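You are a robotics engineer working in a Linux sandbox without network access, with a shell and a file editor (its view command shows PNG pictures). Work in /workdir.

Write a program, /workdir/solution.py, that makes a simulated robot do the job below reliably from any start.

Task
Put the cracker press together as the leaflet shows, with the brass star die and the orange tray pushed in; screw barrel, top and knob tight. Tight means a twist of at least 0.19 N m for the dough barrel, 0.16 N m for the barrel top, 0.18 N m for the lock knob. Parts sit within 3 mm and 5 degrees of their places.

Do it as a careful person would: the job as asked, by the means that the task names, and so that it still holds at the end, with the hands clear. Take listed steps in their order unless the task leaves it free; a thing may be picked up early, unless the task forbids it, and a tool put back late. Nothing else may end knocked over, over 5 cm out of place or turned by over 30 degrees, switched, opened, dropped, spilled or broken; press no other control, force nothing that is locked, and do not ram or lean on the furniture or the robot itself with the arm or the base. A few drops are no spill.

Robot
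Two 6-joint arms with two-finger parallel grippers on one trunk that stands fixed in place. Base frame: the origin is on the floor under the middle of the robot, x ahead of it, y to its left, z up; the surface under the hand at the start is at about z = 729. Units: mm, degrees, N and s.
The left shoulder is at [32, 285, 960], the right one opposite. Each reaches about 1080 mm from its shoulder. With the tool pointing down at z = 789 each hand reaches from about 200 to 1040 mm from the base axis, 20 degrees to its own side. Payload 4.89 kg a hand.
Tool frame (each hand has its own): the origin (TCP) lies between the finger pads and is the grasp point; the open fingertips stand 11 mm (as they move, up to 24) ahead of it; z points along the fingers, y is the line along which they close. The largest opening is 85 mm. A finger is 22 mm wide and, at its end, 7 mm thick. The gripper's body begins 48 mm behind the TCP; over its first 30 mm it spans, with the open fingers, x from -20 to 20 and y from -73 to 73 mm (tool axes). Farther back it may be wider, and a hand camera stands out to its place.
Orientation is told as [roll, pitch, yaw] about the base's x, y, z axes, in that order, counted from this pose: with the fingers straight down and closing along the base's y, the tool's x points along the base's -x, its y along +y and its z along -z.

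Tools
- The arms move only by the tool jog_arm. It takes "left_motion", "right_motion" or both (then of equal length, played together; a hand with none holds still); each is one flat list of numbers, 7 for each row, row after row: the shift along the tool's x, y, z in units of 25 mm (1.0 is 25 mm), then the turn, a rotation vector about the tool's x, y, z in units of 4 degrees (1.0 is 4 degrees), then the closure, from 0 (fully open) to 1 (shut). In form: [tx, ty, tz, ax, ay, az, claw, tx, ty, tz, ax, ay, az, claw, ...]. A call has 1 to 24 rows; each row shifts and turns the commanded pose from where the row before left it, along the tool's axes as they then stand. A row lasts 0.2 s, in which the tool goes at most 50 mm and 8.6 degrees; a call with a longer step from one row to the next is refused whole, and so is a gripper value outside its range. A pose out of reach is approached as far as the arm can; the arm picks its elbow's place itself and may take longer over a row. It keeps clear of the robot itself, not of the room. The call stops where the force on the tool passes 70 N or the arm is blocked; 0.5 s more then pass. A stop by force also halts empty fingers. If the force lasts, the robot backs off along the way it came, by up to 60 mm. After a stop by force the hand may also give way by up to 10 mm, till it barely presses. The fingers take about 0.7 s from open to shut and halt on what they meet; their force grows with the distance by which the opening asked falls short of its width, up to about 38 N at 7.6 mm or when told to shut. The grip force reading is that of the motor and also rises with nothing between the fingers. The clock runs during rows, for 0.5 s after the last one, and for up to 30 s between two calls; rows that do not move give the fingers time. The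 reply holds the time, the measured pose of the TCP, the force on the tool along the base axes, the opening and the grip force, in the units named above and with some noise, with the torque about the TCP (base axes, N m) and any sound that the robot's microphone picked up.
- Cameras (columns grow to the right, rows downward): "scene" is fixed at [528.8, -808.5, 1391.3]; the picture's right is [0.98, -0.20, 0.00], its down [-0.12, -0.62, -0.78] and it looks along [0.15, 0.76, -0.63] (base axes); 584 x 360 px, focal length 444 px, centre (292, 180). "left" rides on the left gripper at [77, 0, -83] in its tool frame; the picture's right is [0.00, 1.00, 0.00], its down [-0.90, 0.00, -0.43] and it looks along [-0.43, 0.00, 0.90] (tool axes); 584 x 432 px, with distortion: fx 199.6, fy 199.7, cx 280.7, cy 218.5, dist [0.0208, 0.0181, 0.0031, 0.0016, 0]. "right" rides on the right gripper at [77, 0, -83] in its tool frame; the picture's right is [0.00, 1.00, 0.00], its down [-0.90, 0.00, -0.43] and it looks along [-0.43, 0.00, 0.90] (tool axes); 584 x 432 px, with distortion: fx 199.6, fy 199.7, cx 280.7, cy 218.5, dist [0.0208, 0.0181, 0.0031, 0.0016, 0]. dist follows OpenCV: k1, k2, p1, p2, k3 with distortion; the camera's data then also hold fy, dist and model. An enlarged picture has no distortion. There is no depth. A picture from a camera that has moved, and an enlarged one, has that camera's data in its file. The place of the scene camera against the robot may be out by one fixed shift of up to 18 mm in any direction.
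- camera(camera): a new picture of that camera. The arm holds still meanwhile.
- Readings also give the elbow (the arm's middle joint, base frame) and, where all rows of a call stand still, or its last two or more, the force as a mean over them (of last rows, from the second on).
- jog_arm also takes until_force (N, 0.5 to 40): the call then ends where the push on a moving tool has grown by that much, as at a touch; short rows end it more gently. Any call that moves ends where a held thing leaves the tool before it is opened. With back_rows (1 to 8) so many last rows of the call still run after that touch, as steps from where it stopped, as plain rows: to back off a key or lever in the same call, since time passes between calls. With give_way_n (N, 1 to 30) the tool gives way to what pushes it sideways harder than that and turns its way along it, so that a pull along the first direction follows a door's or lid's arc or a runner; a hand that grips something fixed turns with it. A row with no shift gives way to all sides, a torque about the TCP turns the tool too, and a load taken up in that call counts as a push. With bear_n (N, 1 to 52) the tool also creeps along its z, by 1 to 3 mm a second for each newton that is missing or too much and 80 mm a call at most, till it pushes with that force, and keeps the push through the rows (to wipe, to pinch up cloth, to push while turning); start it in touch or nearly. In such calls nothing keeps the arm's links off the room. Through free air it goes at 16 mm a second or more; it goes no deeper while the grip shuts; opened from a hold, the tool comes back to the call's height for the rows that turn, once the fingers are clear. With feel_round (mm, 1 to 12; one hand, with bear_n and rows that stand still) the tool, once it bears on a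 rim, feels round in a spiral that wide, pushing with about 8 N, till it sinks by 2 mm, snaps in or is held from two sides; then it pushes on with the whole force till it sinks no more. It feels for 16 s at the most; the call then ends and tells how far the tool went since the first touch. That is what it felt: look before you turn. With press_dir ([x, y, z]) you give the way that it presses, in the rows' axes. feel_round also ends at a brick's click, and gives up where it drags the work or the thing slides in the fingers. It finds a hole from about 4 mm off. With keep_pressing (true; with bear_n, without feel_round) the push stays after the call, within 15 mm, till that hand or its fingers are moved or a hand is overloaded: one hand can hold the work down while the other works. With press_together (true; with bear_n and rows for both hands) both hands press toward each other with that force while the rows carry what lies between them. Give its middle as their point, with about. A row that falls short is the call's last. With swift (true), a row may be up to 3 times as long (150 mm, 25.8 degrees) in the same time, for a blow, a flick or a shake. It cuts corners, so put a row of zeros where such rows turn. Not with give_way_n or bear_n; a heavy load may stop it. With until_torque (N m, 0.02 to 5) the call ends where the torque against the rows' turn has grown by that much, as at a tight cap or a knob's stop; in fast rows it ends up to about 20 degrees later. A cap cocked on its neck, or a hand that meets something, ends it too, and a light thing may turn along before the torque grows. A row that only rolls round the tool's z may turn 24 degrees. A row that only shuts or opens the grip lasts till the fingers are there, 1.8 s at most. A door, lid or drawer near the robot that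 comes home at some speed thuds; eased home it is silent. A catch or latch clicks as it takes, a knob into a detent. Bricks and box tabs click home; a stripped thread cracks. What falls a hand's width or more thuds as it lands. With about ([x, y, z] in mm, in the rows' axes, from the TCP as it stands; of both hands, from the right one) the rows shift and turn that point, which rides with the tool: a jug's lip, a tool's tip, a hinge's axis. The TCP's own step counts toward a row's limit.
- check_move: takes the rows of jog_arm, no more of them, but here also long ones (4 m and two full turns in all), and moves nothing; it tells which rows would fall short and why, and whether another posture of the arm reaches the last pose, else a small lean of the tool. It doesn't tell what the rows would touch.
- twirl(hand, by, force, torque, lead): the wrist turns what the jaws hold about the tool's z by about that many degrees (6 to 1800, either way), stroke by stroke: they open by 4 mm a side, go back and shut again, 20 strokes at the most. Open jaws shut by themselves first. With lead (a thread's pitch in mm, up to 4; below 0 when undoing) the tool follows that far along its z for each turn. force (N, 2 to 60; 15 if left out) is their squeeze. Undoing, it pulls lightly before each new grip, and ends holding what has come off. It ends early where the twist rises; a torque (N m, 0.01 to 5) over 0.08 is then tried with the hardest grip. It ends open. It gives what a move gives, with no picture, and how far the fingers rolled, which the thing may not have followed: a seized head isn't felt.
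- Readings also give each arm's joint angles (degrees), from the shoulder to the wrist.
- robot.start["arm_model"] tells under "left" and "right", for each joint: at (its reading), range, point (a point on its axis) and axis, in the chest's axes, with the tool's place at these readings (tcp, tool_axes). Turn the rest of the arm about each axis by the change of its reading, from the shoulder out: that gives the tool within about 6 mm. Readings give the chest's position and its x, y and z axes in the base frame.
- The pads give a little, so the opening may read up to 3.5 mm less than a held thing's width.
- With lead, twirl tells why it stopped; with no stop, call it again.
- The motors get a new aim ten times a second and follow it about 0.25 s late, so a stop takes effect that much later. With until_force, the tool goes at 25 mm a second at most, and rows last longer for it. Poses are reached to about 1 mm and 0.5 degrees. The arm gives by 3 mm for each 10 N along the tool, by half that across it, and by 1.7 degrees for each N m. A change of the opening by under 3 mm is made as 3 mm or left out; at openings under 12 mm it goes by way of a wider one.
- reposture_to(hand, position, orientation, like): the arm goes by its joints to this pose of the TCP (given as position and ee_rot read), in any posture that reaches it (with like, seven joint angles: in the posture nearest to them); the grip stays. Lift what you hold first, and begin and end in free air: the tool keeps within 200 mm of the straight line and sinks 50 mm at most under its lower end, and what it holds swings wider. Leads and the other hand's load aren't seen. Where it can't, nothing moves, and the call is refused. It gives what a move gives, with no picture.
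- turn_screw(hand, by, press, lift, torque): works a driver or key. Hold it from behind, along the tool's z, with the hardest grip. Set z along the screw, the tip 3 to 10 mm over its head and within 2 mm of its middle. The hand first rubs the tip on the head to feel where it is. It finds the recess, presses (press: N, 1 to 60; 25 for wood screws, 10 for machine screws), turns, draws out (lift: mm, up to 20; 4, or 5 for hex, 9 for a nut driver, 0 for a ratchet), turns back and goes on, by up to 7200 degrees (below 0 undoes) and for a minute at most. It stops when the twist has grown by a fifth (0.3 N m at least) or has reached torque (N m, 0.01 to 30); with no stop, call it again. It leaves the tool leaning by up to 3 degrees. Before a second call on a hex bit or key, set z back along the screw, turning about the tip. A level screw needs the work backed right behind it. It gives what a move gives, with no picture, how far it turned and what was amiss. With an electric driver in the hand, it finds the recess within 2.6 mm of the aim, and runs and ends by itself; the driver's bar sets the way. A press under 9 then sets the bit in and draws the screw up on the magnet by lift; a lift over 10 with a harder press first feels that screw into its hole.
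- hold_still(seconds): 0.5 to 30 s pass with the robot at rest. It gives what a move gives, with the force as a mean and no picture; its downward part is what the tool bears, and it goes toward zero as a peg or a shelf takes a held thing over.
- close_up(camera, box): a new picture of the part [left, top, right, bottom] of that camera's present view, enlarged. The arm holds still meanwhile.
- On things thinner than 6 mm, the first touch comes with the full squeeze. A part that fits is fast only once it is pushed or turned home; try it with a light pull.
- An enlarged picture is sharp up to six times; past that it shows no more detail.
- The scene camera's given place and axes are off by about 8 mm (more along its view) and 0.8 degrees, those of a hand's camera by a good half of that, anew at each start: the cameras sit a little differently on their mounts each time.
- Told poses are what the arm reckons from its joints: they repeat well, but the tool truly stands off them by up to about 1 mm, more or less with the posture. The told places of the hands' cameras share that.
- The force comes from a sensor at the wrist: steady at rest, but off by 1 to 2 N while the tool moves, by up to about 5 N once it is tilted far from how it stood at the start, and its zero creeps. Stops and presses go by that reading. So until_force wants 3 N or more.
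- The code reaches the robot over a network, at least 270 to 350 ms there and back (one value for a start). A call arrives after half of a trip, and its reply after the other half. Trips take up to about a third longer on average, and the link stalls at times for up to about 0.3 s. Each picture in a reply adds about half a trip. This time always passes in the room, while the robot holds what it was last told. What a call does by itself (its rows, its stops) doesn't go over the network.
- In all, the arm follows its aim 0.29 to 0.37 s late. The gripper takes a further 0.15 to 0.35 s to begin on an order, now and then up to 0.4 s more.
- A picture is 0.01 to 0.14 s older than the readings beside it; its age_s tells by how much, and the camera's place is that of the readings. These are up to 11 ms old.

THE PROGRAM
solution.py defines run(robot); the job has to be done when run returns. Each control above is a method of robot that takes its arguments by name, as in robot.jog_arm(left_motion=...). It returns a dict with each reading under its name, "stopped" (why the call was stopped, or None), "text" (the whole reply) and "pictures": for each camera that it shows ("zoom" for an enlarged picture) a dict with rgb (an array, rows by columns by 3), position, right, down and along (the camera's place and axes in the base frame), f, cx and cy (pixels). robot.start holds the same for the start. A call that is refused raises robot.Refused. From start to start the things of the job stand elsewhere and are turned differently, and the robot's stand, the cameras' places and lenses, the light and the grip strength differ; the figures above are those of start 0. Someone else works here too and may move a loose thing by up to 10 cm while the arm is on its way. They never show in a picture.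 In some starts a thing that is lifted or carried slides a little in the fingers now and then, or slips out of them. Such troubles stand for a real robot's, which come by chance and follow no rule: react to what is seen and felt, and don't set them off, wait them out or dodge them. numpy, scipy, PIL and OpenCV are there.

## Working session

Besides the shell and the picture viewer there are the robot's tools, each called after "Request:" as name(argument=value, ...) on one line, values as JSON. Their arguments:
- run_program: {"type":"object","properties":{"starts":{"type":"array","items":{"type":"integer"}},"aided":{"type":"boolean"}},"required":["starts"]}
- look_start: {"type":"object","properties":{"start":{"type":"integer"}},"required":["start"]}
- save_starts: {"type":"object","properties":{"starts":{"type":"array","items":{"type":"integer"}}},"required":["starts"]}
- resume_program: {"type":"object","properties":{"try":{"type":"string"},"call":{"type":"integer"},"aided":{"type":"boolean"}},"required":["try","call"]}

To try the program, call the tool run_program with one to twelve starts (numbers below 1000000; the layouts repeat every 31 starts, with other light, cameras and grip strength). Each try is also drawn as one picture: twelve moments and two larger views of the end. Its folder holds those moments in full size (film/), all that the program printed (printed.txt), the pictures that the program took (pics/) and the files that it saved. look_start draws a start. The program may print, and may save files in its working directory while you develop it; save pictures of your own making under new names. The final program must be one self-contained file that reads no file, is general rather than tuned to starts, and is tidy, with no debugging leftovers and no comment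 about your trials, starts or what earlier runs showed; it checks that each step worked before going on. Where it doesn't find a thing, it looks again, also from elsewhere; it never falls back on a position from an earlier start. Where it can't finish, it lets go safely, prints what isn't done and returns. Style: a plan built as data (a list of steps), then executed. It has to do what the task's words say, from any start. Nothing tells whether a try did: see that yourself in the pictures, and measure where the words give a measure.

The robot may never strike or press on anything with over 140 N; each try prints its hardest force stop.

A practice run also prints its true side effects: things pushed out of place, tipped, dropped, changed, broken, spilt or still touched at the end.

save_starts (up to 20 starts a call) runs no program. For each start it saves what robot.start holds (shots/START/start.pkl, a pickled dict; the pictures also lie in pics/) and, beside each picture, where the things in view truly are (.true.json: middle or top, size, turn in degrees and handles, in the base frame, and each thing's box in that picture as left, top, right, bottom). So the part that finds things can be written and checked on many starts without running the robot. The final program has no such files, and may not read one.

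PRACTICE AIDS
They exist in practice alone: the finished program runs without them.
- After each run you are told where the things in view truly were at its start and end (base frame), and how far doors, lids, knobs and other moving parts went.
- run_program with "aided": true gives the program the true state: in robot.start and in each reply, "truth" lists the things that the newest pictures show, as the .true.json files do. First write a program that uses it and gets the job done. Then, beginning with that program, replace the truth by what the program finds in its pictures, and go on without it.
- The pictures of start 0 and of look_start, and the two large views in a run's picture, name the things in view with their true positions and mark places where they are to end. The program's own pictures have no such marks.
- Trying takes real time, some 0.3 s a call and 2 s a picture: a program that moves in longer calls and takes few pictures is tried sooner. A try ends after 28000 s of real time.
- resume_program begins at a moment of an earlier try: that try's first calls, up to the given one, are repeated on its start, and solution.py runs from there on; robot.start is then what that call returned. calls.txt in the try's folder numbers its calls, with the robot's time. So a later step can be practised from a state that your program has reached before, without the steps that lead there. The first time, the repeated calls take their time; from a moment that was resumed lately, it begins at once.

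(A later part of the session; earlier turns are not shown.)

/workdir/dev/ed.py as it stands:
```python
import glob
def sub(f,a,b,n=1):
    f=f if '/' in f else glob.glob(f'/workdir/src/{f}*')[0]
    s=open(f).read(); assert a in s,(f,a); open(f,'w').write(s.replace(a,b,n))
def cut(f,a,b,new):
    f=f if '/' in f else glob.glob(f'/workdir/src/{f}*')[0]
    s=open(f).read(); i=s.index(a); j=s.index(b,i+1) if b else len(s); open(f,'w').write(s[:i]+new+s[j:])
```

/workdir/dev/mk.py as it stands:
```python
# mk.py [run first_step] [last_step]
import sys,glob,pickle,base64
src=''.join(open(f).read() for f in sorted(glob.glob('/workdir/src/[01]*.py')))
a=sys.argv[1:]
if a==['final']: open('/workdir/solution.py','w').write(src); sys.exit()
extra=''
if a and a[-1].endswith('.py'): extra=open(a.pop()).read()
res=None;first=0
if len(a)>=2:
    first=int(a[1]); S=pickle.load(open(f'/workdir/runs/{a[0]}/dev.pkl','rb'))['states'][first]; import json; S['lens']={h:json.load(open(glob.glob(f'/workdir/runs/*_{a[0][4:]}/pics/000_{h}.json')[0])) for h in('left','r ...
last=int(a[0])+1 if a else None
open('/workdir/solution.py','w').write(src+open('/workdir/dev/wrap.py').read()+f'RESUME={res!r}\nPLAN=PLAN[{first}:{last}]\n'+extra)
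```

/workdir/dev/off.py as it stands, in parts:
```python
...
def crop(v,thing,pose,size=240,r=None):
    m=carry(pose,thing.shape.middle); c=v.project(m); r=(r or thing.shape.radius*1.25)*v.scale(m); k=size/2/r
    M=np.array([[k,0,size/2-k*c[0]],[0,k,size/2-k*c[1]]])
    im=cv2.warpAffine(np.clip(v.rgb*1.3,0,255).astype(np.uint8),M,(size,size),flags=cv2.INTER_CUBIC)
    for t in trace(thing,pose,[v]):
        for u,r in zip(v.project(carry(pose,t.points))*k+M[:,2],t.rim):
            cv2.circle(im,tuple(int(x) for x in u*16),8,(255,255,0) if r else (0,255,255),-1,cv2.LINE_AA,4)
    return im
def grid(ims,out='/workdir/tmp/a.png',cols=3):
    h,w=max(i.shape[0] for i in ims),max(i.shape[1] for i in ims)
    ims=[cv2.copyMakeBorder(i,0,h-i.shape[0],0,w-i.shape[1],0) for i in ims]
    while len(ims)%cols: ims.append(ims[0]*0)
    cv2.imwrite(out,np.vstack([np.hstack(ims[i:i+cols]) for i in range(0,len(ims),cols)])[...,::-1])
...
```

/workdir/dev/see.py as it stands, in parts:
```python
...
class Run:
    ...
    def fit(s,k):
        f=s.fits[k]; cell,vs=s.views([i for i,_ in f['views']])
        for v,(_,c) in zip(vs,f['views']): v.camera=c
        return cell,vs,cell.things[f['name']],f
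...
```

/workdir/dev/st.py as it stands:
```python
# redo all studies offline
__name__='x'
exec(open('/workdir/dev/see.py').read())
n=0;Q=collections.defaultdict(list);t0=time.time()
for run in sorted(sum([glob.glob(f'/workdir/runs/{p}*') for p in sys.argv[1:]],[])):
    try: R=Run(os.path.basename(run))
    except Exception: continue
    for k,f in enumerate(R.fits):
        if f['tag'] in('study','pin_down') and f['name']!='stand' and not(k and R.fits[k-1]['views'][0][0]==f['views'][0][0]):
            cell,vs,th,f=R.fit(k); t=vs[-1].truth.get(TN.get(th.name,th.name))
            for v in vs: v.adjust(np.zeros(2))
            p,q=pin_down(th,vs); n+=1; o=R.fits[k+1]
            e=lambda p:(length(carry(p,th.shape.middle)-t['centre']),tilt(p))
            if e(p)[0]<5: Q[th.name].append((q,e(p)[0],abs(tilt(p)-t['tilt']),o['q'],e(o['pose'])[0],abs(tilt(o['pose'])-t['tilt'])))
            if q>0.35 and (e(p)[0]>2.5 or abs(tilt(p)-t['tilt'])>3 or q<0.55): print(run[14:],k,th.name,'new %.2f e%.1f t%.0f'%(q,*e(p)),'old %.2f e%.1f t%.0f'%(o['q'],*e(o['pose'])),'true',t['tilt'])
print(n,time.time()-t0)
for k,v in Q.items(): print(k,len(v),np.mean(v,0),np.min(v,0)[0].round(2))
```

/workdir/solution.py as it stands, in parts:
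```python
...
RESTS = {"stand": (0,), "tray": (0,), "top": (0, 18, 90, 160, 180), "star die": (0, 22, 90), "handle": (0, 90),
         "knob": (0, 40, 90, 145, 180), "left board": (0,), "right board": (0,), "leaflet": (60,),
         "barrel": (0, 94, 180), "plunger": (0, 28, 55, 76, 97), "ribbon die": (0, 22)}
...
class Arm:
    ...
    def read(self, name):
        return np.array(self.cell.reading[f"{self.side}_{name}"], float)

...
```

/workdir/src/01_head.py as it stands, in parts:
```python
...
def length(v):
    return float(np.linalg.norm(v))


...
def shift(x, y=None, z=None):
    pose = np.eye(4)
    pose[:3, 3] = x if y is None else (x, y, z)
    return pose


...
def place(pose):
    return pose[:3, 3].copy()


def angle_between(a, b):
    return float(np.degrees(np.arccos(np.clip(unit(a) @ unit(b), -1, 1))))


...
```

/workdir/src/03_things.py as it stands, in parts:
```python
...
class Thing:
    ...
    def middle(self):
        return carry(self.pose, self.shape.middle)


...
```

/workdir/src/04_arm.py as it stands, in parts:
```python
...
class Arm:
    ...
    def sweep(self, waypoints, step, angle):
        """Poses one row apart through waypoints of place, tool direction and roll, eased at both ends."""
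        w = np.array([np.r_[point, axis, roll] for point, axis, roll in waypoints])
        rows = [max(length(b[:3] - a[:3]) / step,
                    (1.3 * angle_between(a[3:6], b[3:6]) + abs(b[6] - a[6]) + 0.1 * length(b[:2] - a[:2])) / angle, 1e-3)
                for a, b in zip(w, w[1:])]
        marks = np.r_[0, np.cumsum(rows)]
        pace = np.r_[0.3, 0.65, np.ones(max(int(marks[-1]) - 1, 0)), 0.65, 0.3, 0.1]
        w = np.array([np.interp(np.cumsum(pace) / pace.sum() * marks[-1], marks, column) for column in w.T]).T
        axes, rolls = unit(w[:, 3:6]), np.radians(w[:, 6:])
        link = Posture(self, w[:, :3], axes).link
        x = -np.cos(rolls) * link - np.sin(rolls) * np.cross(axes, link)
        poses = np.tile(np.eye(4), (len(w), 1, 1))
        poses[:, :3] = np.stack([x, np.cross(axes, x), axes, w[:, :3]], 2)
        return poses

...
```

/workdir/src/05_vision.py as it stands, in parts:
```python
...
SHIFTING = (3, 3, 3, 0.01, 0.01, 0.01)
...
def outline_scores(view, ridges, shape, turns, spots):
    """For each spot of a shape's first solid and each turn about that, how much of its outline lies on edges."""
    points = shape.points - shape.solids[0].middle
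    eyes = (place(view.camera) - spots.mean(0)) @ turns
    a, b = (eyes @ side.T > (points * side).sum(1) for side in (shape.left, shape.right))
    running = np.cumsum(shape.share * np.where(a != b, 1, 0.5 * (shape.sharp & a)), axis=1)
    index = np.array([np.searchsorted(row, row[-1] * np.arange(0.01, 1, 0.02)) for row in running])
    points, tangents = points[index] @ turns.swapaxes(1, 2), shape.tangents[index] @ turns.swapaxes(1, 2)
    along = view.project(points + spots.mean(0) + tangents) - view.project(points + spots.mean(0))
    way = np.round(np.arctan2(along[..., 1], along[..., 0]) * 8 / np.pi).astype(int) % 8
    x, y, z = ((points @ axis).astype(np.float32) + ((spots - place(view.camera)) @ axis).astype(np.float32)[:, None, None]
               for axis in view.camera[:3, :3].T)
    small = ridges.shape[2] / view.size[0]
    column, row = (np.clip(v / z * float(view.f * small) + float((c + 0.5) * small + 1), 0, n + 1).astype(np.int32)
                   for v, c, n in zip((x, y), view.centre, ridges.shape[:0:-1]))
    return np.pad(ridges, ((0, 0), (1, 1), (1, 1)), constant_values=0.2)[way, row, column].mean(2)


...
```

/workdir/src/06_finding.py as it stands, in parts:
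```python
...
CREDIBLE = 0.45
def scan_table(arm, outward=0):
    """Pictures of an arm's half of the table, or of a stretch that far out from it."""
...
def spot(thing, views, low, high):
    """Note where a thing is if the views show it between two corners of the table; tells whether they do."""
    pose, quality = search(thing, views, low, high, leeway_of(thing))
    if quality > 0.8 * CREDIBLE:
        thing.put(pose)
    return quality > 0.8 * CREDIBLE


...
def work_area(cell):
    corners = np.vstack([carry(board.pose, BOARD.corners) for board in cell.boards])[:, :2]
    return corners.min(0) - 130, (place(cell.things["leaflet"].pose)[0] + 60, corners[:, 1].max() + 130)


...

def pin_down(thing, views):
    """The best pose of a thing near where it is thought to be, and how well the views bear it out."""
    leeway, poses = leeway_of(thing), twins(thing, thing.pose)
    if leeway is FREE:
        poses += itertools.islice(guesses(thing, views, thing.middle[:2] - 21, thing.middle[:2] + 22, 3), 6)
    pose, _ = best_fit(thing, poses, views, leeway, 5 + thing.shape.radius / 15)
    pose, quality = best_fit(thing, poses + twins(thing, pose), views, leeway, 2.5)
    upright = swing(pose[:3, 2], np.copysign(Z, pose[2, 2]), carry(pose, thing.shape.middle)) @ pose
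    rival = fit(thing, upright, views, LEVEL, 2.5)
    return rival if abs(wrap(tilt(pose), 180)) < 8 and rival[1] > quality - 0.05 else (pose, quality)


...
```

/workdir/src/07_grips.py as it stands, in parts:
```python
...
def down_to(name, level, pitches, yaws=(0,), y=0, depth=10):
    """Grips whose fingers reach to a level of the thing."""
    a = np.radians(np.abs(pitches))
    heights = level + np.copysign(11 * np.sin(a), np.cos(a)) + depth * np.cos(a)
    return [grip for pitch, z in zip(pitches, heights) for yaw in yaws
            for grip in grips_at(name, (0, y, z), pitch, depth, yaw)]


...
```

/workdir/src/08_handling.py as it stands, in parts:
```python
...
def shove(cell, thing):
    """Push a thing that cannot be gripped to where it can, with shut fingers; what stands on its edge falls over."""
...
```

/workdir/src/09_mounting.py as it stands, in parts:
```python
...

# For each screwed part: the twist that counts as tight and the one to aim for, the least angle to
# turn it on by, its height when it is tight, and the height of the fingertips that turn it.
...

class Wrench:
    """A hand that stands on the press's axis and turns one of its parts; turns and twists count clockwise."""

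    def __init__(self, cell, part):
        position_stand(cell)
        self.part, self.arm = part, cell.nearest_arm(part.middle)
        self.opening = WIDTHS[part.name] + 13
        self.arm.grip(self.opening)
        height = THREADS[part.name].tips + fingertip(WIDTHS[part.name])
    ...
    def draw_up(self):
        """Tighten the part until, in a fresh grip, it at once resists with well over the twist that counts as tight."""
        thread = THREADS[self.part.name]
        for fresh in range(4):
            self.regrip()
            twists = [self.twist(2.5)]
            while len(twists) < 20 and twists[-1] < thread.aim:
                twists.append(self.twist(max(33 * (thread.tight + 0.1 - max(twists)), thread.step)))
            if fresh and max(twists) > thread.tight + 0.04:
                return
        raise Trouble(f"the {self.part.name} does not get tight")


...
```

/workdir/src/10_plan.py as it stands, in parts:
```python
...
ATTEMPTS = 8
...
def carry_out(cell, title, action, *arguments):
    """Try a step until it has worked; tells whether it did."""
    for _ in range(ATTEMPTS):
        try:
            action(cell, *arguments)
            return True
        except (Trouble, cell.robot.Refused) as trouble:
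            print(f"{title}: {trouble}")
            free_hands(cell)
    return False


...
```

```bash
cd /workdir && cat > dev/brief <<'E'
#!/bin/bash
grep '^==\|^!!\|take \|shove.glide\|clasp\|leant' /workdir/runs/$1/log.txt | sed 's/  */ /g; s/\[ /[/g; s/ \]/]/g; s/true //' | awk '!(/take /&&p){print} {p=/take /&&!p}' | cut -c1-${W:-120}
E
chmod +x dev/brief; for s in 189 195 200; do echo "#### $s"; grep '^==\|^!!\|pin_down\|shove.glide\|leant' runs/041_start$s/log.txt | grep -v stand | sed 's/  */ /g; s/\[ /[/g; s/ \]/]/g; s/true //; s/ yaw [^ ]*//g; s/pin_down //' | awk '/#/{c++; if(c%3!=2) next} {print}' | awk '/^== .*upset/{u=1} /^== .*(refetch|push)/{u=0} !u' | cut -c1-110; done
```

```text
#### 189
== 0 survey the table 0 cpu 0
== 3 refetch handle 84 cpu 25
 #39 handle q 0.79 [597.3 -299. 16.8] tilt 0.5 err [0.3 -0. 0.4] tilt 0
!! FETCHED handle
== 5 refetch star die 119 cpu 28
 #50 star die q 0.77 [731.1 249.5 27.5] tilt 90.2 err [0.1 0.5 -0.9] tilt 90
!! the star die slipped out of the fingers
 #55 star die q 0.85 [728.7 250.2 27.9] tilt 89.9 err [-0.3 0.2 -0.5] tilt 90
 #61 star die q 0.92 [743.9 267.4 15.1] tilt 0.2 err [-0.1 0.4 -0.3] tilt 0
!! FETCHED star die
== 7 refetch knob 186 cpu 34
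 #72 knob q 0.55 [794.9 -305.4 22.8] tilt 90.4 err [-0.1 -0.4 0.4] tilt 90
!! FETCHED knob
== 9 refetch top 220 cpu 37
 #84 top q 0.80 [612.9 -169.4 35.3] tilt 89.8 err [-0.1 0.6 -0.1] tilt 90
!! FETCHED top
== 10 push die 241 cpu 40
 #91 star die q 0.91 [743.6 266.3 15.] tilt 0.4 err [0.6 0.3 -0.3] tilt 0
249 710s l shove.glide 22 [725.5 259.6 40.5] [-0.1 -0.2 -11.2] F [0.9 -0.6 0.5] Tz -0.02 w 0.0 5 
250 712s l shove.glide 8 [725.9 259.5 90.9] [-0.1 -0.2 -11.2] F [0.8 -0.6 1.] Tz -0.03 w 0.0 
 #94 star die q 0.18 [720.8 246.8 24.5] tilt 30.6 err [24.8 -0.2 9.1] tilt 0
 #98 star die q 0.91 [696.2 247.3 15.] tilt 0.2 err [0.2 0.3 -0.4] tilt 0
== 11 push barrel 264 cpu 45
 #101 barrel q 0.67 [875.9 -252.4 29.5] tilt 88.3 err [-0.1 -0.4 -0.9] tilt 89
274 780s r shove.glide 22 [888.1 -248.2 63.1] [0.1 0.2 11.2] F [-0.8 -0.1 3.1] Tz 0.0 w 0.0 5 
275 782s r shove.glide 8 [887.7 -248.1 111.7] [0.1 0.2 11.2] F [-0.3 -0.6 -0.1] Tz 0.0 w 0.0 
 #104 barrel q 0.28 [836.7 -254.9 28.] tilt 104.1 err [-82.3 -24.9 1.6] tilt 94
 #108 barrel q 0.60 [919.7 -230.3 26.2] tilt 94.3 err [0.7 -0.3 -0.2] tilt 94
!! None
#### 195
== 0 survey the table 0 cpu 0
== 3 refetch handle 115 cpu 27
 #48 handle q 0.78 [750.6 -240.2 16.3] tilt 0.3 err [-0.4 -0.2 0.4] tilt 0
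!! FETCHED handle
== 5 refetch star die 147 cpu 30
 #59 star die q 0.65 [734.8 158.6 27.4] tilt 90.0 err [-0.2 0.6 -0.5] tilt 90
 #65 star die q 0.93 [731.4 132.2 14.8] tilt 0.3 err [0.4 0.2 0.] tilt 0
!! FETCHED star die
== 7 refetch knob 197 cpu 35
 #76 knob q 0.29 [734.5 -371.8 21.1] tilt 78.6 
 #80 knob q 0.82 [740.5 -383.3 8.4] tilt 179.5 
 #87 knob q 0.64 [794.8 -190.1 22.2] tilt 90.0 err [-0.2 -0.1 0.4] tilt 90
!! FETCHED knob
== 9 refetch top 262 cpu 42
 #98 top q 0.87 [810.5 -273.1 35.] tilt 90.0 err [-0.5 -0.1 0.2] tilt 90
!! FETCHED top
== 10 push die 279 cpu 43
 #104 star die q 0.94 [732. 132.7 14.7] tilt 0.2 err [0. -0.3 -0.1] tilt 0
290 816s l shove.glide 22 [714.2 137.9 40.2] [-0.1 0.1 -23.] F [1. -0.8 -0.8] Tz 0.04 w 0.0 5 
291 819s l shove.glide 8 [713.8 138.5 90.1] [-0.1 0.1 -23.] F [1. -0.6 -0.7] Tz 0.04 w 0.0 
 #107 star die q 0.11 [706.5 139.3 32.] tilt 80.0 err [21.5 -9.7 19.2] tilt 21
 #111 star die q 0.79 [685.6 149.7 13.1] tilt 21.6 err [0.6 0.7 0.3] tilt 21
== 11 push barrel 306 cpu 50
 #114 barrel q 0.68 [883.4 -174.8 29.2] tilt 89.9 err [0.4 0.2 -0.6] tilt 90
316 890s r shove.glide 22 [902.1 -168.5 63.1] [0.2 -20.4 16.8] F [1.1 -0.8 2.4] Tz 0.03 w 0.0 5 stopped in row
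317 893s r shove.glide 8 [885.3 -173.6 108.2] [0.1 -20.3 16.9] F [0.6 0.1 0.5] Tz 0.0 w 0.0 
 #117 barrel q 0.65 [876.5 -176.4 29.4] tilt 89.9 err [0.5 0.6 -0.4] tilt 90
!! None
#### 200
== 0 survey the table 0 cpu 0
== 3 refetch handle 102 cpu 27
 #44 handle q 0.80 [616.7 -253.7 16.2] tilt 3.5 err [0.7 0.3 -0.] tilt 0
!! FETCHED handle
!! the handle slipped out of the fingers
 #49 handle q 0.85 [661.2 -230.1 16.2] tilt 0.9 err [0.2 -0.1 -0.] tilt 0
!! FETCHED handle
== 5 refetch star die 152 cpu 31
 #60 star die q 0.88 [750.5 114.2 27.4] tilt 90.0 err [0.5 -0.8 -0.9] tilt 90
!! the star die slipped out of the fingers
 #65 star die q 0.07 [754.6 143.5 29.8] tilt 79.3 err [-85.4 -106.5 1.5] tilt 90
 #69 star die q 0.78 [840.3 249.8 27.7] tilt 89.8 err [0.3 -0.2 -0.6] tilt 90
190 569s l shove.glide 22 [822.7 243.8 58.5] [0.1 -0.2 -10.9] F [1. 0.3 0.4] Tz -0.02 w 0.0 5 
191 572s l shove.glide 8 [822.5 243.7 107.9] [0.1 -0.2 -10.9] F [0.4 0.4 0.] Tz -0.01 w 0.0 
 #72 star die q 0.18 [828.6 238.2 27.5] tilt 80.3 err [22.6 22.2 -0.8] tilt 90
 #76 star die q 0.85 [806.1 215. 27.6] tilt 90.3 err [0.1 -1. -0.7] tilt 90
!! the star die slipped out of the fingers
 #81 star die q 0.87 [658.1 170.1 5.7] tilt 0.7 err [0.1 0.1 -0.5] tilt 180
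!! the star die slipped out of the fingers
 #86 star die q 0.87 [656.8 179.8 5.8] tilt 0.7 err [-0.2 -0.2 -0.5] tilt 180
!! FETCHED star die
== 7 refetch knob 267 cpu 46
 #97 knob q 0.75 [603.2 -150.9 22.3] tilt 90.2 err [0.2 0.1 0.] tilt 90
!! the knob slipped out of the fingers
 #102 knob q 0.49 [572. -164.6 9.5] tilt 71.9 err [2. -0.6 -1.8] tilt 156
!! FETCHED knob
== 9 refetch top 321 cpu 52
 #114 top q 0.05 [778.9 -326.5 36.2] tilt 93.4 err [133.9 66.5 35.9] tilt 71
 #119 top q 0.66 [640.2 -397.2 1.] tilt 70.7 err [0.2 -0.2 0.7] tilt 71
!! there is no way to get at the top
 #122 top q 0.68 [640.3 -397.4 0.8] tilt 71.2 err [0.3 -0.4 0.5] tilt 71
!! there is no way to get at the top
 #125 top q 0.68 [640.8 -397.5 0.5] tilt 69.8 err [0.8 -0.5 0.2] tilt 71
!! there is no way to get at the top
 #128 top q 0.57 [640.3 -397.5 0.5] tilt 71.0 err [0.3 -0.5 0.2] tilt 71
!! there is no way to get at the top
 #131 top q 0.73 [640.5 -397.4 1.] tilt 70.2 err [0.5 -0.4 0.7] tilt 71
!! there is no way to get at the top
 #134 top q 0.69 [640.2 -397.6 0.9] tilt 71.4 err [0.2 -0.6 0.6] tilt 71
!! there is no way to get at the top
 #137 top q 0.73 [640.4 -397.6 1.] tilt 70.7 err [0.4 -0.6 0.7] tilt 71
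!! there is no way to get at the top
 #140 top q 0.69 [640.7 -397.8 0.8] tilt 70.6 err [0.7 -0.8 0.5] tilt 71
!! there is no way to get at the top
!! None
```

```bash
cd /workdir && sed -i 's/(0, 40, 90, 145, 180)/(0, 40, 90, 156, 180)/' src/03* && python dev/mk.py final && awk 'length>120{print FILENAME":"FNR": "length": "$0}' src/*.py | sed 's/^src.//' ; python -m pyflakes solution.py; python - <<'E'
import re,collections
s=open('/workdir/solution.py').read()
names=re.findall(r'^\s*(?:def|class) (\w+)',s,re.M)+re.findall(r'^([A-Z_]+) =',s,re.M)+re.findall(r'self\.(\w+)',s)
c=collections.Counter(re.findall(r'\w+',s)); print([n for n in set(names) if c[n]<2])
E
```

```text
02_shapes.py:91: 121:         self.skin = self.points[np.unique(np.round(self.points / (0.2 * self.radius + 3)), axis=0, return_index=True)[1]]
04_arm.py:66: 121:         """Centres of spheres that cover the wrist and the forearm, and last the room that the robot keeps round them."""
04_arm.py:140: 121:                     (1.3 * angle_between(a[3:6], b[3:6]) + abs(b[6] - a[6]) + 0.1 * length(b[:2] - a[:2])) / angle, 1e-3)
05_vision.py:130: 127:         offsets = np.arange(2.5 - span, span - 2) + np.clip((before + after) / np.maximum(before - after, 0.05) / 2, -1.5, 1.5)
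05_vision.py:259: 123:     x, y, z = ((points @ axis).astype(np.float32) + ((spots - place(view.camera)) @ axis).astype(np.float32)[:, None, None]
07_grips.py:55: 126:     "handle": down_to("handle", 7, (0, 20, 40, 55)) + [shift(30, 0, 0) @ grip for grip in down_to("handle", 6, (-30, 0, 30))],
['run']
python3.13: No module named pyflakes
```

```bash
cd /workdir && grep "take star die" runs/041_start200/log.txt | cut -c1-120; cat > tmp/t.py <<'E'
__name__='x'
exec(open('/workdir/dev/see.py').read())
ims=[]
R=Run('041_start200')
trace=lambda *a:[]
ks=[k for k,f in enumerate(R.fits) if f['tag']=='take' and f['name']=='star die' and len(f['views'])==3]
for k in (ks[0],ks[1],ks[-1]):
    cell,vs,th,f=R.fit(k)
    for v in vs: ims.append(crop(v,th,f['pose'],300,26))
grid(ims,cols=3)
E
python tmp/t.py
```

```text
   #57 take star die q 0.90 [749.  108.9  15.5] tilt 0.0 yaw -56.0 err [-1.  -0.1  1.2] true tilt 0 yaw 4.0
   #58 take star die q 0.91 [749.2 108.9  15.3] tilt 0.0 yaw -56.0 err [-0.8 -0.1  1. ] true tilt 0 yaw 4.0
   #62 take star die q 0.89 [750.5 114.8  27.7] tilt 90.0 yaw 63.8 err [ 0.5 -0.2 -0.6] true tilt 90 yaw -116.0
   #63 take star die q 0.88 [750.6 114.6  27.3] tilt 90.0 yaw 63.8 err [ 0.6 -0.4 -1. ] true tilt 90 yaw -116.0
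   #78 take star die q 0.75 [805.6 215.2  28.2] tilt 90.3 yaw -135.0 err [-0.4 -0.8 -0.1] true tilt 90 yaw 45.0
   #79 take star die q 0.81 [805.8 215.   28. ] tilt 90.3 yaw -135.0 err [-0.2 -1.  -0.3] true tilt 90 yaw 45.0
   #83 take star die q 0.90 [658.1 170.1   6.7] tilt 0.0 yaw -1.1 err [0.1 0.1 0.4] true tilt 180 yaw -61.0
   #84 take star die q 0.89 [658.2 170.1   6.4] tilt 0.1 yaw -1.1 err [0.2 0.1 0.1] true tilt 180 yaw -61.0
   #88 take star die q 0.90 [656.9 179.7   6.7] tilt 0.0 yaw 1.7 err [-0.1 -0.3  0.4] true tilt 180 yaw -58.0
   #89 take star die q 0.89 [657.  179.8   6.5] tilt 0.1 yaw 1.7 err [ 0.  -0.2  0.2] true tilt 180 yaw -58.0
```

View /workdir/tmp/a.png

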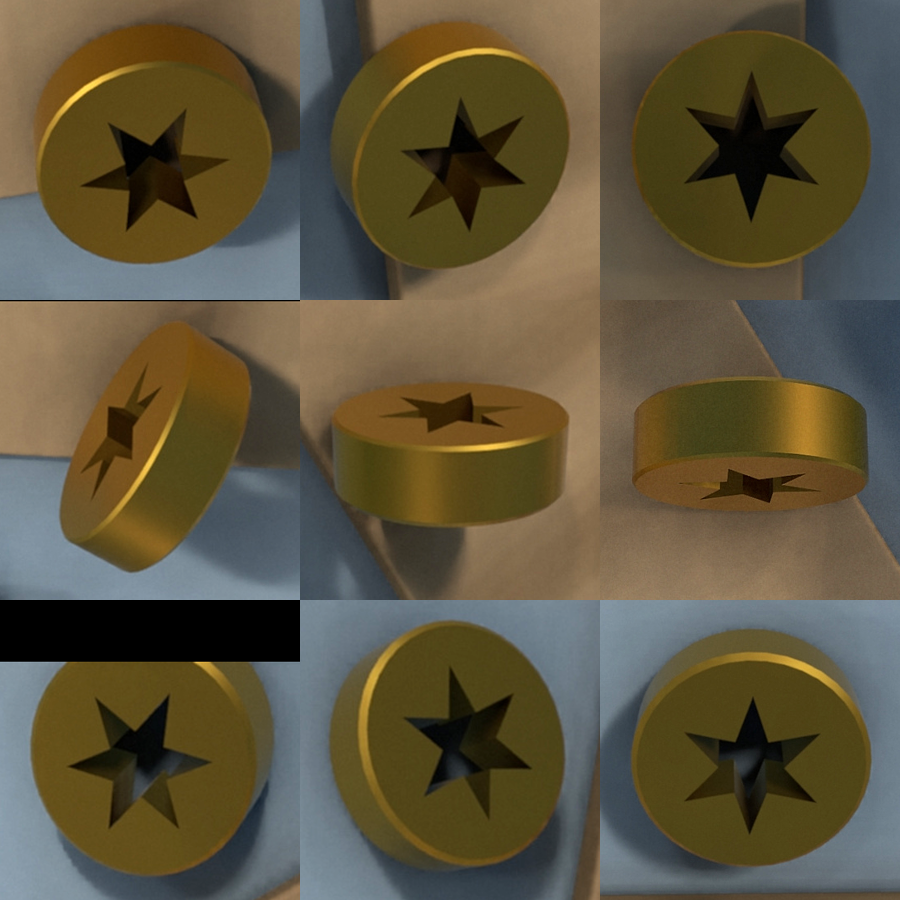

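```bash
cd /workdir && cat > tmp/e.py <<'E'
exec(open('/workdir/dev/ed.py').read())
sub('06','''def pin_down(''','''def take_stock(cell):
    """Look the table over again for loose things that have been moved."""
    views = [view for arm in cell.arms for view in scan_table(arm)]
    for thing in cell.things.values():
        if thing.pose is None:
            spot(thing, views, *work_area(cell))
        elif not thing.carrier and fit(thing, thing.pose, views, SHIFTING, 4)[1] < 0.8 * CREDIBLE:
            spot(thing, views, thing.middle[:2] - 140, thing.middle[:2] + 140)


def pin_down(''')
sub('10','''    for _ in range(ATTEMPTS):
        try:
''','''    for attempt in range(ATTEMPTS):
        try:
            if attempt % 3 == 2 and action is not survey:
                take_stock(cell)
''')
sub('10','"""Try a step until it has worked; tells whether it did."""','"""Try a step until it has worked, looking the table over when it keeps failing; tells whether it worked."""')
sub('02','''        self.skin = self.points[np.unique(np.round(self.points / (0.2 * self.radius + 3)), axis=0, return_index=True)[1]]
''','''        cubes = np.round(self.points / (0.2 * self.radius + 3))
        self.skin = self.points[np.unique(cubes, axis=0, return_index=True)[1]]
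''')
sub('04','"""Centres of spheres that cover the wrist and the forearm, and last the room that the robot keeps round them."""','"""Centres of spheres that cover the wrist, the forearm and, last, the room that the robot keeps round them."""')
cut('04','        rows = [max(length(b[:3]','        pace = ','''        rows = [max(length(b[:3] - a[:3]) / step, 1e-3,
                    (1.3 * angle_between(a[3:6], b[3:6]) + abs(b[6] - a[6]) + 0.1 * length(b[:2] - a[:2])) / angle)
                for a, b in zip(w, w[1:])]
        marks = np.r_[0, np.cumsum(rows)]
''')
sub('05','''        offsets = np.arange(2.5 - span, span - 2) + np.clip((before + after) / np.maximum(before - after, 0.05) / 2, -1.5, 1.5)
''','''        fraction = np.clip((before + after) / np.maximum(before - after, 0.05) / 2, -1.5, 1.5)
        offsets = np.arange(2.5 - span, span - 2) + fraction
''')
cut('05','    x, y, z = ((points @ axis).astype','    small = ridges','''    local, origins = (np.float32(v @ view.camera[:3, :3]) for v in (points, spots - place(view.camera)))
    x, y, z = (local[..., k] + origins[:, k, None, None] for k in range(3))
''')
sub('07','''    "handle": down_to("handle", 7, (0, 20, 40, 55)) + [shift(30, 0, 0) @ grip for grip in down_to("handle", 6, (-30, 0, 30))],
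''','''    "handle": (down_to("handle", 7, (0, 20, 40, 55))
               + [shift(30, 0, 0) @ grip for grip in down_to("handle", 6, (-30, 0, 30))]),
''')
E
python tmp/e.py; for s in 4 7 11; do echo "step $s"; for r in runs/039_* runs/040_*; do o=$(bash dev/tq ${r#runs/} $s | grep ' grip ' | tail -1 | sed 's/.* z[0-9.]* //; s/-\?[0-9]*://g' | cut -c1-70); [ -n "$o" ] && echo "  ${r#runs/0??_start} $o"; done; done
```

```text
step 4
  124 .02 .13 .32
  125 -.01 .17 .17 .33
  126 .01 .1 .34
  129 -.02 .32
  134 -.02 .33
  135 .0 .31
  136 -.01 .0 .33
  137 -.02 .21 .11 .08 .25 .3
  139 .03 .22 .15 .08 .19 .33
  158 .0 .14 .05 .33
  161 .02 .37
  162 .01 .33
  163 -.03 .3
  164 .0 .35
  169 -.01 .32
step 7
  124 .0 .38 .32 .36 .63
  125 -.02 .74
  126 .01 .51
  129 .03 .67
  134 -.02 .31 .74
  135 .04 .78
  136 .01 .89
  137 -.02 .48
  139 .0 .44
  158 -.01 .45
  161 .05 .66
  162 .04 .34 .58
  163 .0 .71
  164 .02 .39 .24 .23 .22 .75
step 11
  124 .01 .13 .13 .15 .18 .17 .19 .21 .24 .26 .23 .1 .26 .27 .28 .3 .34 .36 
  125 -.02 .08 .09 .12 .13 .14 .16 .17 .18 .22 .23 .24 .26 .28 .29 .32 .36 .
  126 -.01 .09 .12 .09 .13 .12 .16 .19 .22 .22 .21 .15 .0 .23 .22 .24 .28 .3
  129 .02 .1 .12 .12 .16 .16 .17 .18 .23 .21 .26 .26 .26 .31 .32 .37 .36 .38
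  134 -.03 .09 .08 .11 .14 .17 .16 .17 .22 .2 .24 .26 .28 .26 .28 .31 .35 .3
  135 .0 .09 .1 .1 .11 .07 .15 .16 .18 .19 .2 .24 .27 .29 .3 .32 .32 .36 .37
  136 .0 .13 .13 .15 .16 .18 .2 .21 .23 .27 .28 .3 .31 .32 .36 .38 .38 .24 .
  139 .0 .04 .09 .13 .11 .14 .15 .16 .17 .2 .19 .25 .19 .25 .29 .32 .33 .27 
  158 .0 .09 .06 .1 .13 .13 .12 .0 .15 .17 .17 .19 .22 .22 .27 .26 .23 .17 .
  161 .06 .14 .16 .18 .19 .21 .23 .24 .26 .27 .28 .3 .32 .34 .37 .38 .37 .39
  162 .04 .15 .1 .19 .19 .21 .22 .24 .25 .27 .28 .29 .33 .34 .35 .36 .36 .4 
  163 -.03 .11 .11 .14 .15 .16 .16 .17 .18 .21 .25 .25 .29 .29 .29 .33 .36 .
  164 .0 .11 .12 .11 .14 .13 .15 .19 .21 .2 .23 .24 .26 .28 .29 .33 .35 .35 
```

```bash
cd /workdir && cat > tmp/e.py <<'E'
exec(open('/workdir/dev/ed.py').read())
cut('09','# For each screwed part','class Wrench','''# For each screwed part: the twist that counts as tight and the one to aim for, the least and the greatest
# angle to turn it on by, its height when it is tight, and the height of the fingertips that turn it.
Thread = collections.namedtuple("Thread", "tight aim steps height tips")
THREADS = {
    "barrel": Thread(0.19, 0.29, (2.5, 10), 81.4, 146),
    "top": Thread(0.16, 0.4, (1.2, 2), 169.4, 172),
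    "knob": Thread(0.18, 0.42, (8, 10), 221.4, 225.5),
}


''')
sub('09','max(33 * (thread.tight + 0.1 - max(twists)), thread.step)','np.clip(33 * (thread.tight + 0.1 - max(twists)), *thread.steps)')
E
python tmp/e.py; python dev/mk.py; awk 'length>120' src/*.py; python dev/st.py 039_start124 2>&1 | tail -5
```

```text
barrel 1 [0.71 0.85 0.35 0.72 0.91 0.36] 0.71
plunger 1 [0.79 0.65 0.   0.8  0.61 0.1 ] 0.79
top 1 [0.89 1.13 0.   0.89 1.06 0.31] 0.89
handle 3 [0.81 1.12 0.47 0.82 1.17 1.15] 0.79
knob 1 [0.67 0.4  0.   0.58 1.33 1.01] 0.67
```

Request:
run_program(starts=[199,16,17,18,19,20])

```text
start 199: the program ran to its end; ended at 1747 s after 683 calls; force stops 0; side effects: none; picture: runs/042_start199/film.png
truly, at the start (base frame, mm): press stand middle [821.0, 63.0, 783.0], turned -80.0 degrees; catch tray middle [838.0, 389.0, 754.0], turned 61.0 degrees; star die middle [760.0, 189.0, 752.0], turned -131.0 degrees; plunger middle [1044.0, 418.0, 749.0], turned 90.0 degrees; plunger handle middle [763.0, -144.0, 753.0], turned 87.0 degrees; dough barrel middle [950.0, -173.0, 769.0], turned 18.0 degrees; barrel top middle [875.0, -102.0, 756.0], turned -56.0 degrees; lock knob middle [848.0, -200.0, 754.0], turned 52.0 degrees; press parts board middle [822.0, -187.0, 741.0], turned -79.0 degrees; ribbon die middle [739.0, 327.0, 752.0], turned -53.0 degrees; brown mailer left inner wall middle [803.0, -462.0, 739.0], turned to 0.0 degrees (shut 90.0, open 0.0); press parts board middle [837.0, 302.0, 741.0], turned -78.0 degrees; brown mailer left wall top middle [804.0, -492.0, 739.0], turned to 0.0 degrees (shut 90.0, open 0.0); brown mailer left front ear middle [718.0, -526.0, 739.0], turned to -0.0 degrees (shut 90.0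, open 0.0); brown mailer left outer wall middle [804.0, -522.0, 739.0], turned to 0.0 degrees (shut 90.0, open 0.0)
truly, at the end (base frame, mm): press stand middle [803.0, 90.0, 783.0], turned -78.0 degrees; catch tray middle [804.0, 89.0, 758.0], turned -78.0 degrees; star die middle [822.0, 95.0, 832.0], turned 42.0 degrees; plunger middle [822.0, 94.0, 904.0], turned -167.0 degrees; plunger handle middle [822.0, 94.0, 950.0], turned 103.0 degrees; dough barrel middle [822.0, 94.0, 868.0], turned -164.0 degrees; barrel top middle [822.0, 94.0, 917.0], turned -48.0 degrees; lock knob middle [822.0, 94.0, 967.0], turned -120.0 degrees
truly, parts that move: brown mailer left inner wall turns from 90 (shut) to 0 (open) degrees: 0 at the start, 0 to 0 on the way, 0 at the end; brown mailer left wall top turns from 90 (shut) to 0 (open) degrees: 0 at the start, 0 to 0 on the way, 0 at the end; brown mailer left front ear turns from 90 (shut) to 0 (open) degrees: -0 at the start, -0 to -0 on the way, -0 at the end; brown mailer left outer wall turns from 90 (shut) to 0 (open) degrees: 0 at the start, 0 to 0 on the way, 0 at the end; brown mailer left back ear turns from 90 (shut) to 0 (open) degrees: 0 at the start, 0 to 0 on the way, 0 at the end; brown mailer left lid wing turns from 90 (shut) to 0 (open) degrees: 0 at the start, 0 to 0 on the way, 0 at the end; brown mailer back wall turns from 90 (shut) to 0 (open) degrees: -0 at the start, -0 to -0 on the way, -0 at the end
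The press is assembled.

start 16: the program ran to its end; ended at 1727 s after 669 calls; force stops 0; side effects: none; picture: runs/042_start16/film.png
truly, at the start (base frame, mm): press stand middle [688.0, -40.0, 782.0], turned -170.0 degrees; catch tray middle [836.0, 292.0, 751.0], turned 32.0 degrees; star die middle [695.0, 153.0, 750.0], turned -126.0 degrees; plunger middle [781.0, 144.0, 809.0], turned 170.0 degrees; plunger handle middle [823.0, -339.0, 752.0], turned -1.0 degrees; dough barrel middle [665.0, -229.0, 769.0], turned 157.0 degrees; barrel top middle [677.0, -356.0, 755.0], turned 137.0 degrees; lock knob middle [589.0, -257.0, 752.0], turned -177.0 degrees; ribbon die middle [676.0, 259.0, 750.0], turned -80.0 degrees; press parts board middle [726.0, -284.0, 740.0], turned -98.0 degrees; press parts board middle [751.0, 193.0, 740.0], turned -105.0 degrees
truly, at the end (base frame, mm): press stand middle [672.0, -54.0, 782.0], turned -170.0 degrees; catch tray middle [671.0, -55.0, 757.0], turned -170.0 degrees; star die middle [675.0, -74.0, 830.0], turned -170.0 degrees; plunger middle [674.0, -74.0, 902.0], turned 100.0 degrees; plunger handle middle [675.0, -74.0, 949.0], turned 11.0 degrees; dough barrel middle [675.0, -74.0, 867.0], turned -84.0 degrees; barrel top middle [675.0, -74.0, 916.0], turned 31.0 degrees; lock knob middle [675.0, -74.0, 965.0], turned 64.0 degrees; ribbon die middle [676.0, 259.0, 750.0], turned -80.0 degrees; brown mailer left front ear middle [586.0, -630.0, 737.0], turned to -0.0 degrees (shut 90.0, open 0.0)
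truly, parts that move: brown mailer left front ear turns from 90 (shut) to 0 (open) degrees: -0 at the start, -0 to -0 on the way, -0 at the end; brown mailer left inner wall turns from 90 (shut) to 0 (open) degrees: 0 at the start, 0 to 0 on the way, 0 at the end; brown mailer left wall top turns from 90 (shut) to 0 (open) degrees: 0 at the start, 0 to 0 on the way, 0 at the end; brown mailer left outer wall turns from 90 (shut) to 0 (open) degrees: 0 at the start, 0 to 0 on the way, 0 at the end; brown mailer left back ear turns from 90 (shut) to 0 (open) degrees: 0 at the start, 0 to 0 on the way, 0 at the end; brown mailer left lid wing turns from 90 (shut) to 0 (open) degrees: 0 at the start, 0 to 0 on the way, 0 at the end; brown mailer back wall turns from 90 (shut) to 0 (open) degrees: -0 at the start, -0 to -0 on the way, -0 at the end; brown mailer front wall turns from 90 (shut) to 0 (open) degrees: 0 at the start, 0 to 0 on the way, 0 at the end
The press is assembled.

start 17: the program ran to its end; ended at 1696 s after 658 calls; force stops 0; side effects: none; picture: runs/042_start17/film.png
truly, at the start (base frame, mm): press stand middle [663.0, 63.0, 782.0], turned -16.0 degrees; catch tray middle [735.0, 378.0, 753.0], turned 3.0 degrees; star die middle [859.0, 234.0, 748.0], turned -174.0 degrees; plunger middle [834.0, 331.0, 810.0], turned 91.0 degrees; plunger handle middle [595.0, -189.0, 752.0], turned -168.0 degrees; dough barrel middle [782.0, -159.0, 770.0], turned 3.0 degrees; barrel top middle [866.0, -215.0, 753.0], turned 29.0 degrees; lock knob middle [658.0, -90.0, 753.0], turned -77.0 degrees; ribbon die middle [615.0, 319.0, 751.0], turned -64.0 degrees; press parts board middle [705.0, 275.0, 740.0], turned -89.0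 degrees; press parts board middle [718.0, -179.0, 740.0], turned -95.0 degrees; brown mailer left inner wall middle [676.0, -471.0, 738.0], turned to 0.0 degrees (shut 90.0, open 0.0); brown mailer left wall top middle [677.0, -501.0, 738.0], turned to 0.0 degrees (shut 90.0, open 0.0); brown mailer left outer wall middle [677.0, -531.0, 738.0], turned to 0.0 degrees (shut 90.0, open 0.0); brown mailer left front ear middle [590.0, -535.0, 738.0], turned to -0.0 degrees (shut 90.0, open 0.0)
truly, at the end (base frame, mm): press stand middle [646.0, 64.0, 782.0], turned -30.0 degrees; catch tray middle [646.0, 63.0, 757.0], turned -29.0 degrees; star die middle [656.0, 81.0, 831.0], turned 90.0 degrees; plunger middle [656.0, 82.0, 903.0], turned -30.0 degrees; plunger handle middle [656.0, 81.0, 949.0], turned 149.0 degrees; dough barrel middle [656.0, 82.0, 867.0], turned -167.0 degrees; barrel top middle [656.0, 82.0, 916.0], turned 72.0 degrees; lock knob middle [656.0, 82.0, 966.0], turned -69.0 degrees; ribbon die middle [615.0, 319.0, 751.0], turned -64.0 degrees; brown mailer left front ear middle [590.0, -535.0, 738.0], turned to -0.0 degrees (shut 90.0, open 0.0); brown mailer left inner wall middle [676.0, -471.0, 738.0], turned to 0.0 degrees (shut 90.0, open 0.0); brown mailer left wall top middle [677.0, -501.0, 738.0], turned to 0.0 degrees (shut 90.0, open 0.0); brown mailer left outer wall middle [677.0, -531.0, 738.0], turned to 0.0 degrees (shut 90.0, open 0.0)
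truly, parts that move: brown mailer left inner wall turns from 90 (shut) to 0 (open) degrees: 0 at the start, 0 to 0 on the way, 0 at the end; brown mailer left wall top turns from 90 (shut) to 0 (open) degrees: 0 at the start, 0 to 0 on the way, 0 at the end; brown mailer left outer wall turns from 90 (shut) to 0 (open) degrees: 0 at the start, 0 to 0 on the way, 0 at the end; brown mailer left front ear turns from 90 (shut) to 0 (open) degrees: -0 at the start, -0 to -0 on the way, -0 at the end; brown mailer left back ear turns from 90 (shut) to 0 (open) degrees: 0 at the start, 0 to 0 on the way, 0 at the end; brown mailer left lid wing turns from 90 (shut) to 0 (open) degrees: 0 at the start, 0 to 0 on the way, 0 at the end
The press is assembled.

start 18: the program ran to its end; ended at 591 s after 224 calls; force stops 0; side effects: none; picture: runs/042_start18/film.png
truly, at the start (base frame, mm): press stand middle [706.0, 8.0, 778.0], turned -115.0 degrees; catch tray middle [829.0, 281.0, 749.0], turned -87.0 degrees; star die middle [701.0, 217.0, 746.0], turned -172.0 degrees; plunger middle [750.0, 137.0, 805.0], turned -60.0 degrees; plunger handle middle [606.0, -173.0, 748.0], turned 129.0 degrees; dough barrel middle [802.0, -195.0, 765.0], turned 7.0 degrees; barrel top middle [737.0, -326.0, 747.0], turned -40.0 degrees; lock knob middle [714.0, -204.0, 748.0], turned 47.0 degrees; ribbon die middle [620.0, 276.0, 746.0], turned -67.0 degrees; press parts board middle [708.0, 227.0, 736.0], turned -92.0 degrees; press parts board middle [723.0, -207.0, 736.0], turned -92.0 degrees; brown mailer left inner wall middle [636.0, -517.0, 733.0], turned to 0.0 degrees (shut 90.0, open 0.0); brown mailer left wall top middle [635.0, -546.0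, 733.0], turned to 0.0 degrees (shut 90.0, open 0.0); brown mailer left front ear middle [547.0, -575.0, 733.0], turned to -0.0 degrees (shut 90.0, open 0.0); brown mailer left outer wall middle [633.0, -576.0, 733.0], turned to 0.0 degrees (shut 90.0, open 0.0); brown mailer left back ear middle [720.0, -582.0, 733.0], turned to 0.0 degrees (shut 90.0, open 0.0)
truly, at the end (base frame, mm): press stand middle [706.0, 7.0, 778.0], turned -115.0 degrees; catch tray middle [706.0, 6.0, 753.0], turned -115.0 degrees; star die middle [725.0, -1.0, 826.0], turned -115.0 degrees; plunger middle [750.0, 137.0, 805.0], turned -60.0 degrees; plunger handle middle [606.0, -173.0, 748.0], turned 129.0 degrees; dough barrel middle [724.0, -1.0, 867.0], turned 152.0 degrees; barrel top middle [737.0, -326.0, 747.0], turned -40.0 degrees; lock knob middle [714.0, -204.0, 748.0], turned 47.0 degrees; press parts board middle [723.0, -207.0, 736.0], turned -92.0 degrees; press leaflet middle [1007.0, -69.0, 864.0], turned -96.0 degrees; press parts board middle [708.0, 227.0, 736.0], turned -92.0 degrees; ribbon die middle [620.0, 276.0, 746.0], turned -67.0 degrees
truly, parts that move: brown mailer left inner wall turns from 90 (shut) to 0 (open) degrees: 0 at the start, 0 to 0 on the way, 0 at the end; brown mailer left wall top turns from 90 (shut) to 0 (open) degrees: 0 at the start, 0 to 0 on the way, 0 at the end; brown mailer left front ear turns from 90 (shut) to 0 (open) degrees: -0 at the start, -0 to -0 on the way, -0 at the end; brown mailer left outer wall turns from 90 (shut) to 0 (open) degrees: 0 at the start, 0 to 0 on the way, 0 at the end; brown mailer left back ear turns from 90 (shut) to 0 (open) degrees: 0 at the start, 0 to 0 on the way, 0 at the end; brown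 mailer left lid wing turns from 90 (shut) to 0 (open) degrees: 0 at the start, 0 to 0 on the way, 0 at the end
screw the barrel tight: the right arm fell short of its aim
screw the barrel tight: the right arm fell short of its aim
screw the barrel tight: the right arm fell short of its aim
screw the barrel tight: the right arm fell short of its aim
ABORT

start 19: the program ran to its end; ended at 1683 s after 655 calls; force stops 0; side effects: none; picture: runs/042_start19/film.png
truly, at the start (base frame, mm): press stand middle [815.0, 44.0, 770.0], turned 4.0 degrees; catch tray middle [832.0, 372.0, 740.0], turned -170.0 degrees; star die middle [624.0, 124.0, 735.0], turned -24.0 degrees; plunger middle [698.0, 162.0, 798.0], turned 164.0 degrees; plunger handle middle [674.0, -305.0, 738.0], turned 84.0 degrees; dough barrel middle [935.0, -258.0, 758.0], turned 150.0 degrees; barrel top middle [862.0, -136.0, 743.0], turned -14.0 degrees; lock knob middle [808.0, -213.0, 741.0], turned 96.0 degrees; ribbon die middle [652.0, 288.0, 739.0], turned -59.0 degrees; press parts board middle [746.0, 252.0, 728.0], turned -84.0 degrees
truly, at the end (base frame, mm): press stand middle [764.0, 60.0, 770.0], turned 5.0 degrees; catch tray middle [764.0, 60.0, 745.0], turned -175.0 degrees; star die middle [762.0, 79.0, 819.0], turned 64.0 degrees; plunger middle [763.0, 79.0, 891.0], turned -86.0 degrees; plunger handle middle [762.0, 79.0, 937.0], turned -176.0 degrees; dough barrel middle [763.0, 79.0, 855.0], turned -152.0 degrees; barrel top middle [763.0, 79.0, 904.0], turned -29.0 degrees; lock knob middle [763.0, 79.0, 954.0], turned -149.0 degrees; ribbon die middle [652.0, 288.0, 739.0], turned -59.0 degrees
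truly, parts that move: brown mailer left inner wall turns from 90 (shut) to 0 (open) degrees: 0 at the start, 0 to 0 on the way, 0 at the end; brown mailer left wall top turns from 90 (shut) to 0 (open) degrees: 0 at the start, 0 to 0 on the way, 0 at the end; brown mailer left front ear turns from 90 (shut) to 0 (open) degrees: -0 at the start, -0 to -0 on the way, -0 at the end; brown mailer left outer wall turns from 90 (shut) to 0 (open) degrees: 0 at the start, 0 to 0 on the way, 0 at the end; brown mailer left back ear turns from 90 (shut) to 0 (open) degrees: 0 at the start, 0 to 0 on the way, 0 at the end; brown mailer left lid wing turns from 90 (shut) to 0 (open) degrees: 0 at the start, 0 to 0 on the way, 0 at the end; brown mailer lid turns from 90 (shut) to 0 (open) degrees: -0 at the start, -0 to -0 on the way, -0 at the end; brown mailer front wall turns from 90 (shut) to 0 (open) degrees: 0 at the start, 0 to 0 on the way, 0 at the end
The press is assembled.

start 20: the program ran to its end; ended at 1741 s after 676 calls; force stops 0; side effects: none; picture: runs/042_start20/film.png
truly, at the start (base frame, mm): press stand middle [871.0, 52.0, 770.0], turned -26.0 degrees; catch tray middle [881.0, 376.0, 741.0], turned -33.0 degrees; star die middle [730.0, 176.0, 738.0], turned -68.0 degrees; plunger middle [942.0, 267.0, 798.0], turned 13.0 degrees; plunger handle middle [709.0, -62.0, 740.0], turned 86.0 degrees; dough barrel middle [911.0, -186.0, 755.0], turned -14.0 degrees; barrel top middle [709.0, -259.0, 742.0], turned -105.0 degrees; lock knob middle [912.0, -83.0, 741.0], turned 102.0 degrees; ribbon die middle [718.0, 326.0, 739.0], turned -69.0 degrees; press parts board middle [805.0, 275.0, 728.0], turned -94.0 degrees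; press parts board middle [777.0, -154.0, 728.0], turned -94.0 degrees; brown mailer left front ear middle [626.0, -523.0, 726.0], turned to -0.0 degrees (shut 90.0, open 0.0); brown mailer left inner wall middle [717.0, -467.0, 726.0], turned to 0.0 degrees (shut 90.0, open 0.0); brown mailer left wall top middle [715.0, -496.0, 726.0], turned to 0.0 degrees (shut 90.0, open 0.0)
truly, at the end (base frame, mm): press stand middle [815.0, 65.0, 770.0], turned -11.0 degrees; catch tray middle [814.0, 66.0, 745.0], turned -11.0 degrees; star die middle [819.0, 85.0, 819.0], turned -71.0 degrees; plunger middle [818.0, 85.0, 891.0], turned -12.0 degrees; plunger handle middle [818.0, 84.0, 937.0], turned 168.0 degrees; dough barrel middle [819.0, 85.0, 855.0], turned 166.0 degrees; barrel top middle [819.0, 85.0, 904.0], turned 40.0 degrees; lock knob middle [818.0, 85.0, 954.0], turned -60.0 degrees; brown mailer left front ear middle [626.0, -523.0, 726.0], turned to -0.0 degrees (shut 90.0, open 0.0)
truly, parts that move: brown mailer left front ear turns from 90 (shut) to 0 (open) degrees: -0 at the start, -0 to -0 on the way, -0 at the end; brown mailer left inner wall turns from 90 (shut) to 0 (open) degrees: 0 at the start, 0 to 0 on the way, 0 at the end; brown mailer left wall top turns from 90 (shut) to 0 (open) degrees: 0 at the start, 0 to 0 on the way, 0 at the end; brown mailer left outer wall turns from 90 (shut) to 0 (open) degrees: 0 at the start, 0 to 0 on the way, 0 at the end; brown mailer left back ear turns from 90 (shut) to 0 (open) degrees: 0 at the start, 0 to 0 on the way, 0 at the end; brown mailer left lid wing turns from 90 (shut) to 0 (open) degrees: 0 at the start, 0 to 0 on the way, 0 at the end
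lay the star die in the ring: the star die is no longer where it was
The press is assembled.
```

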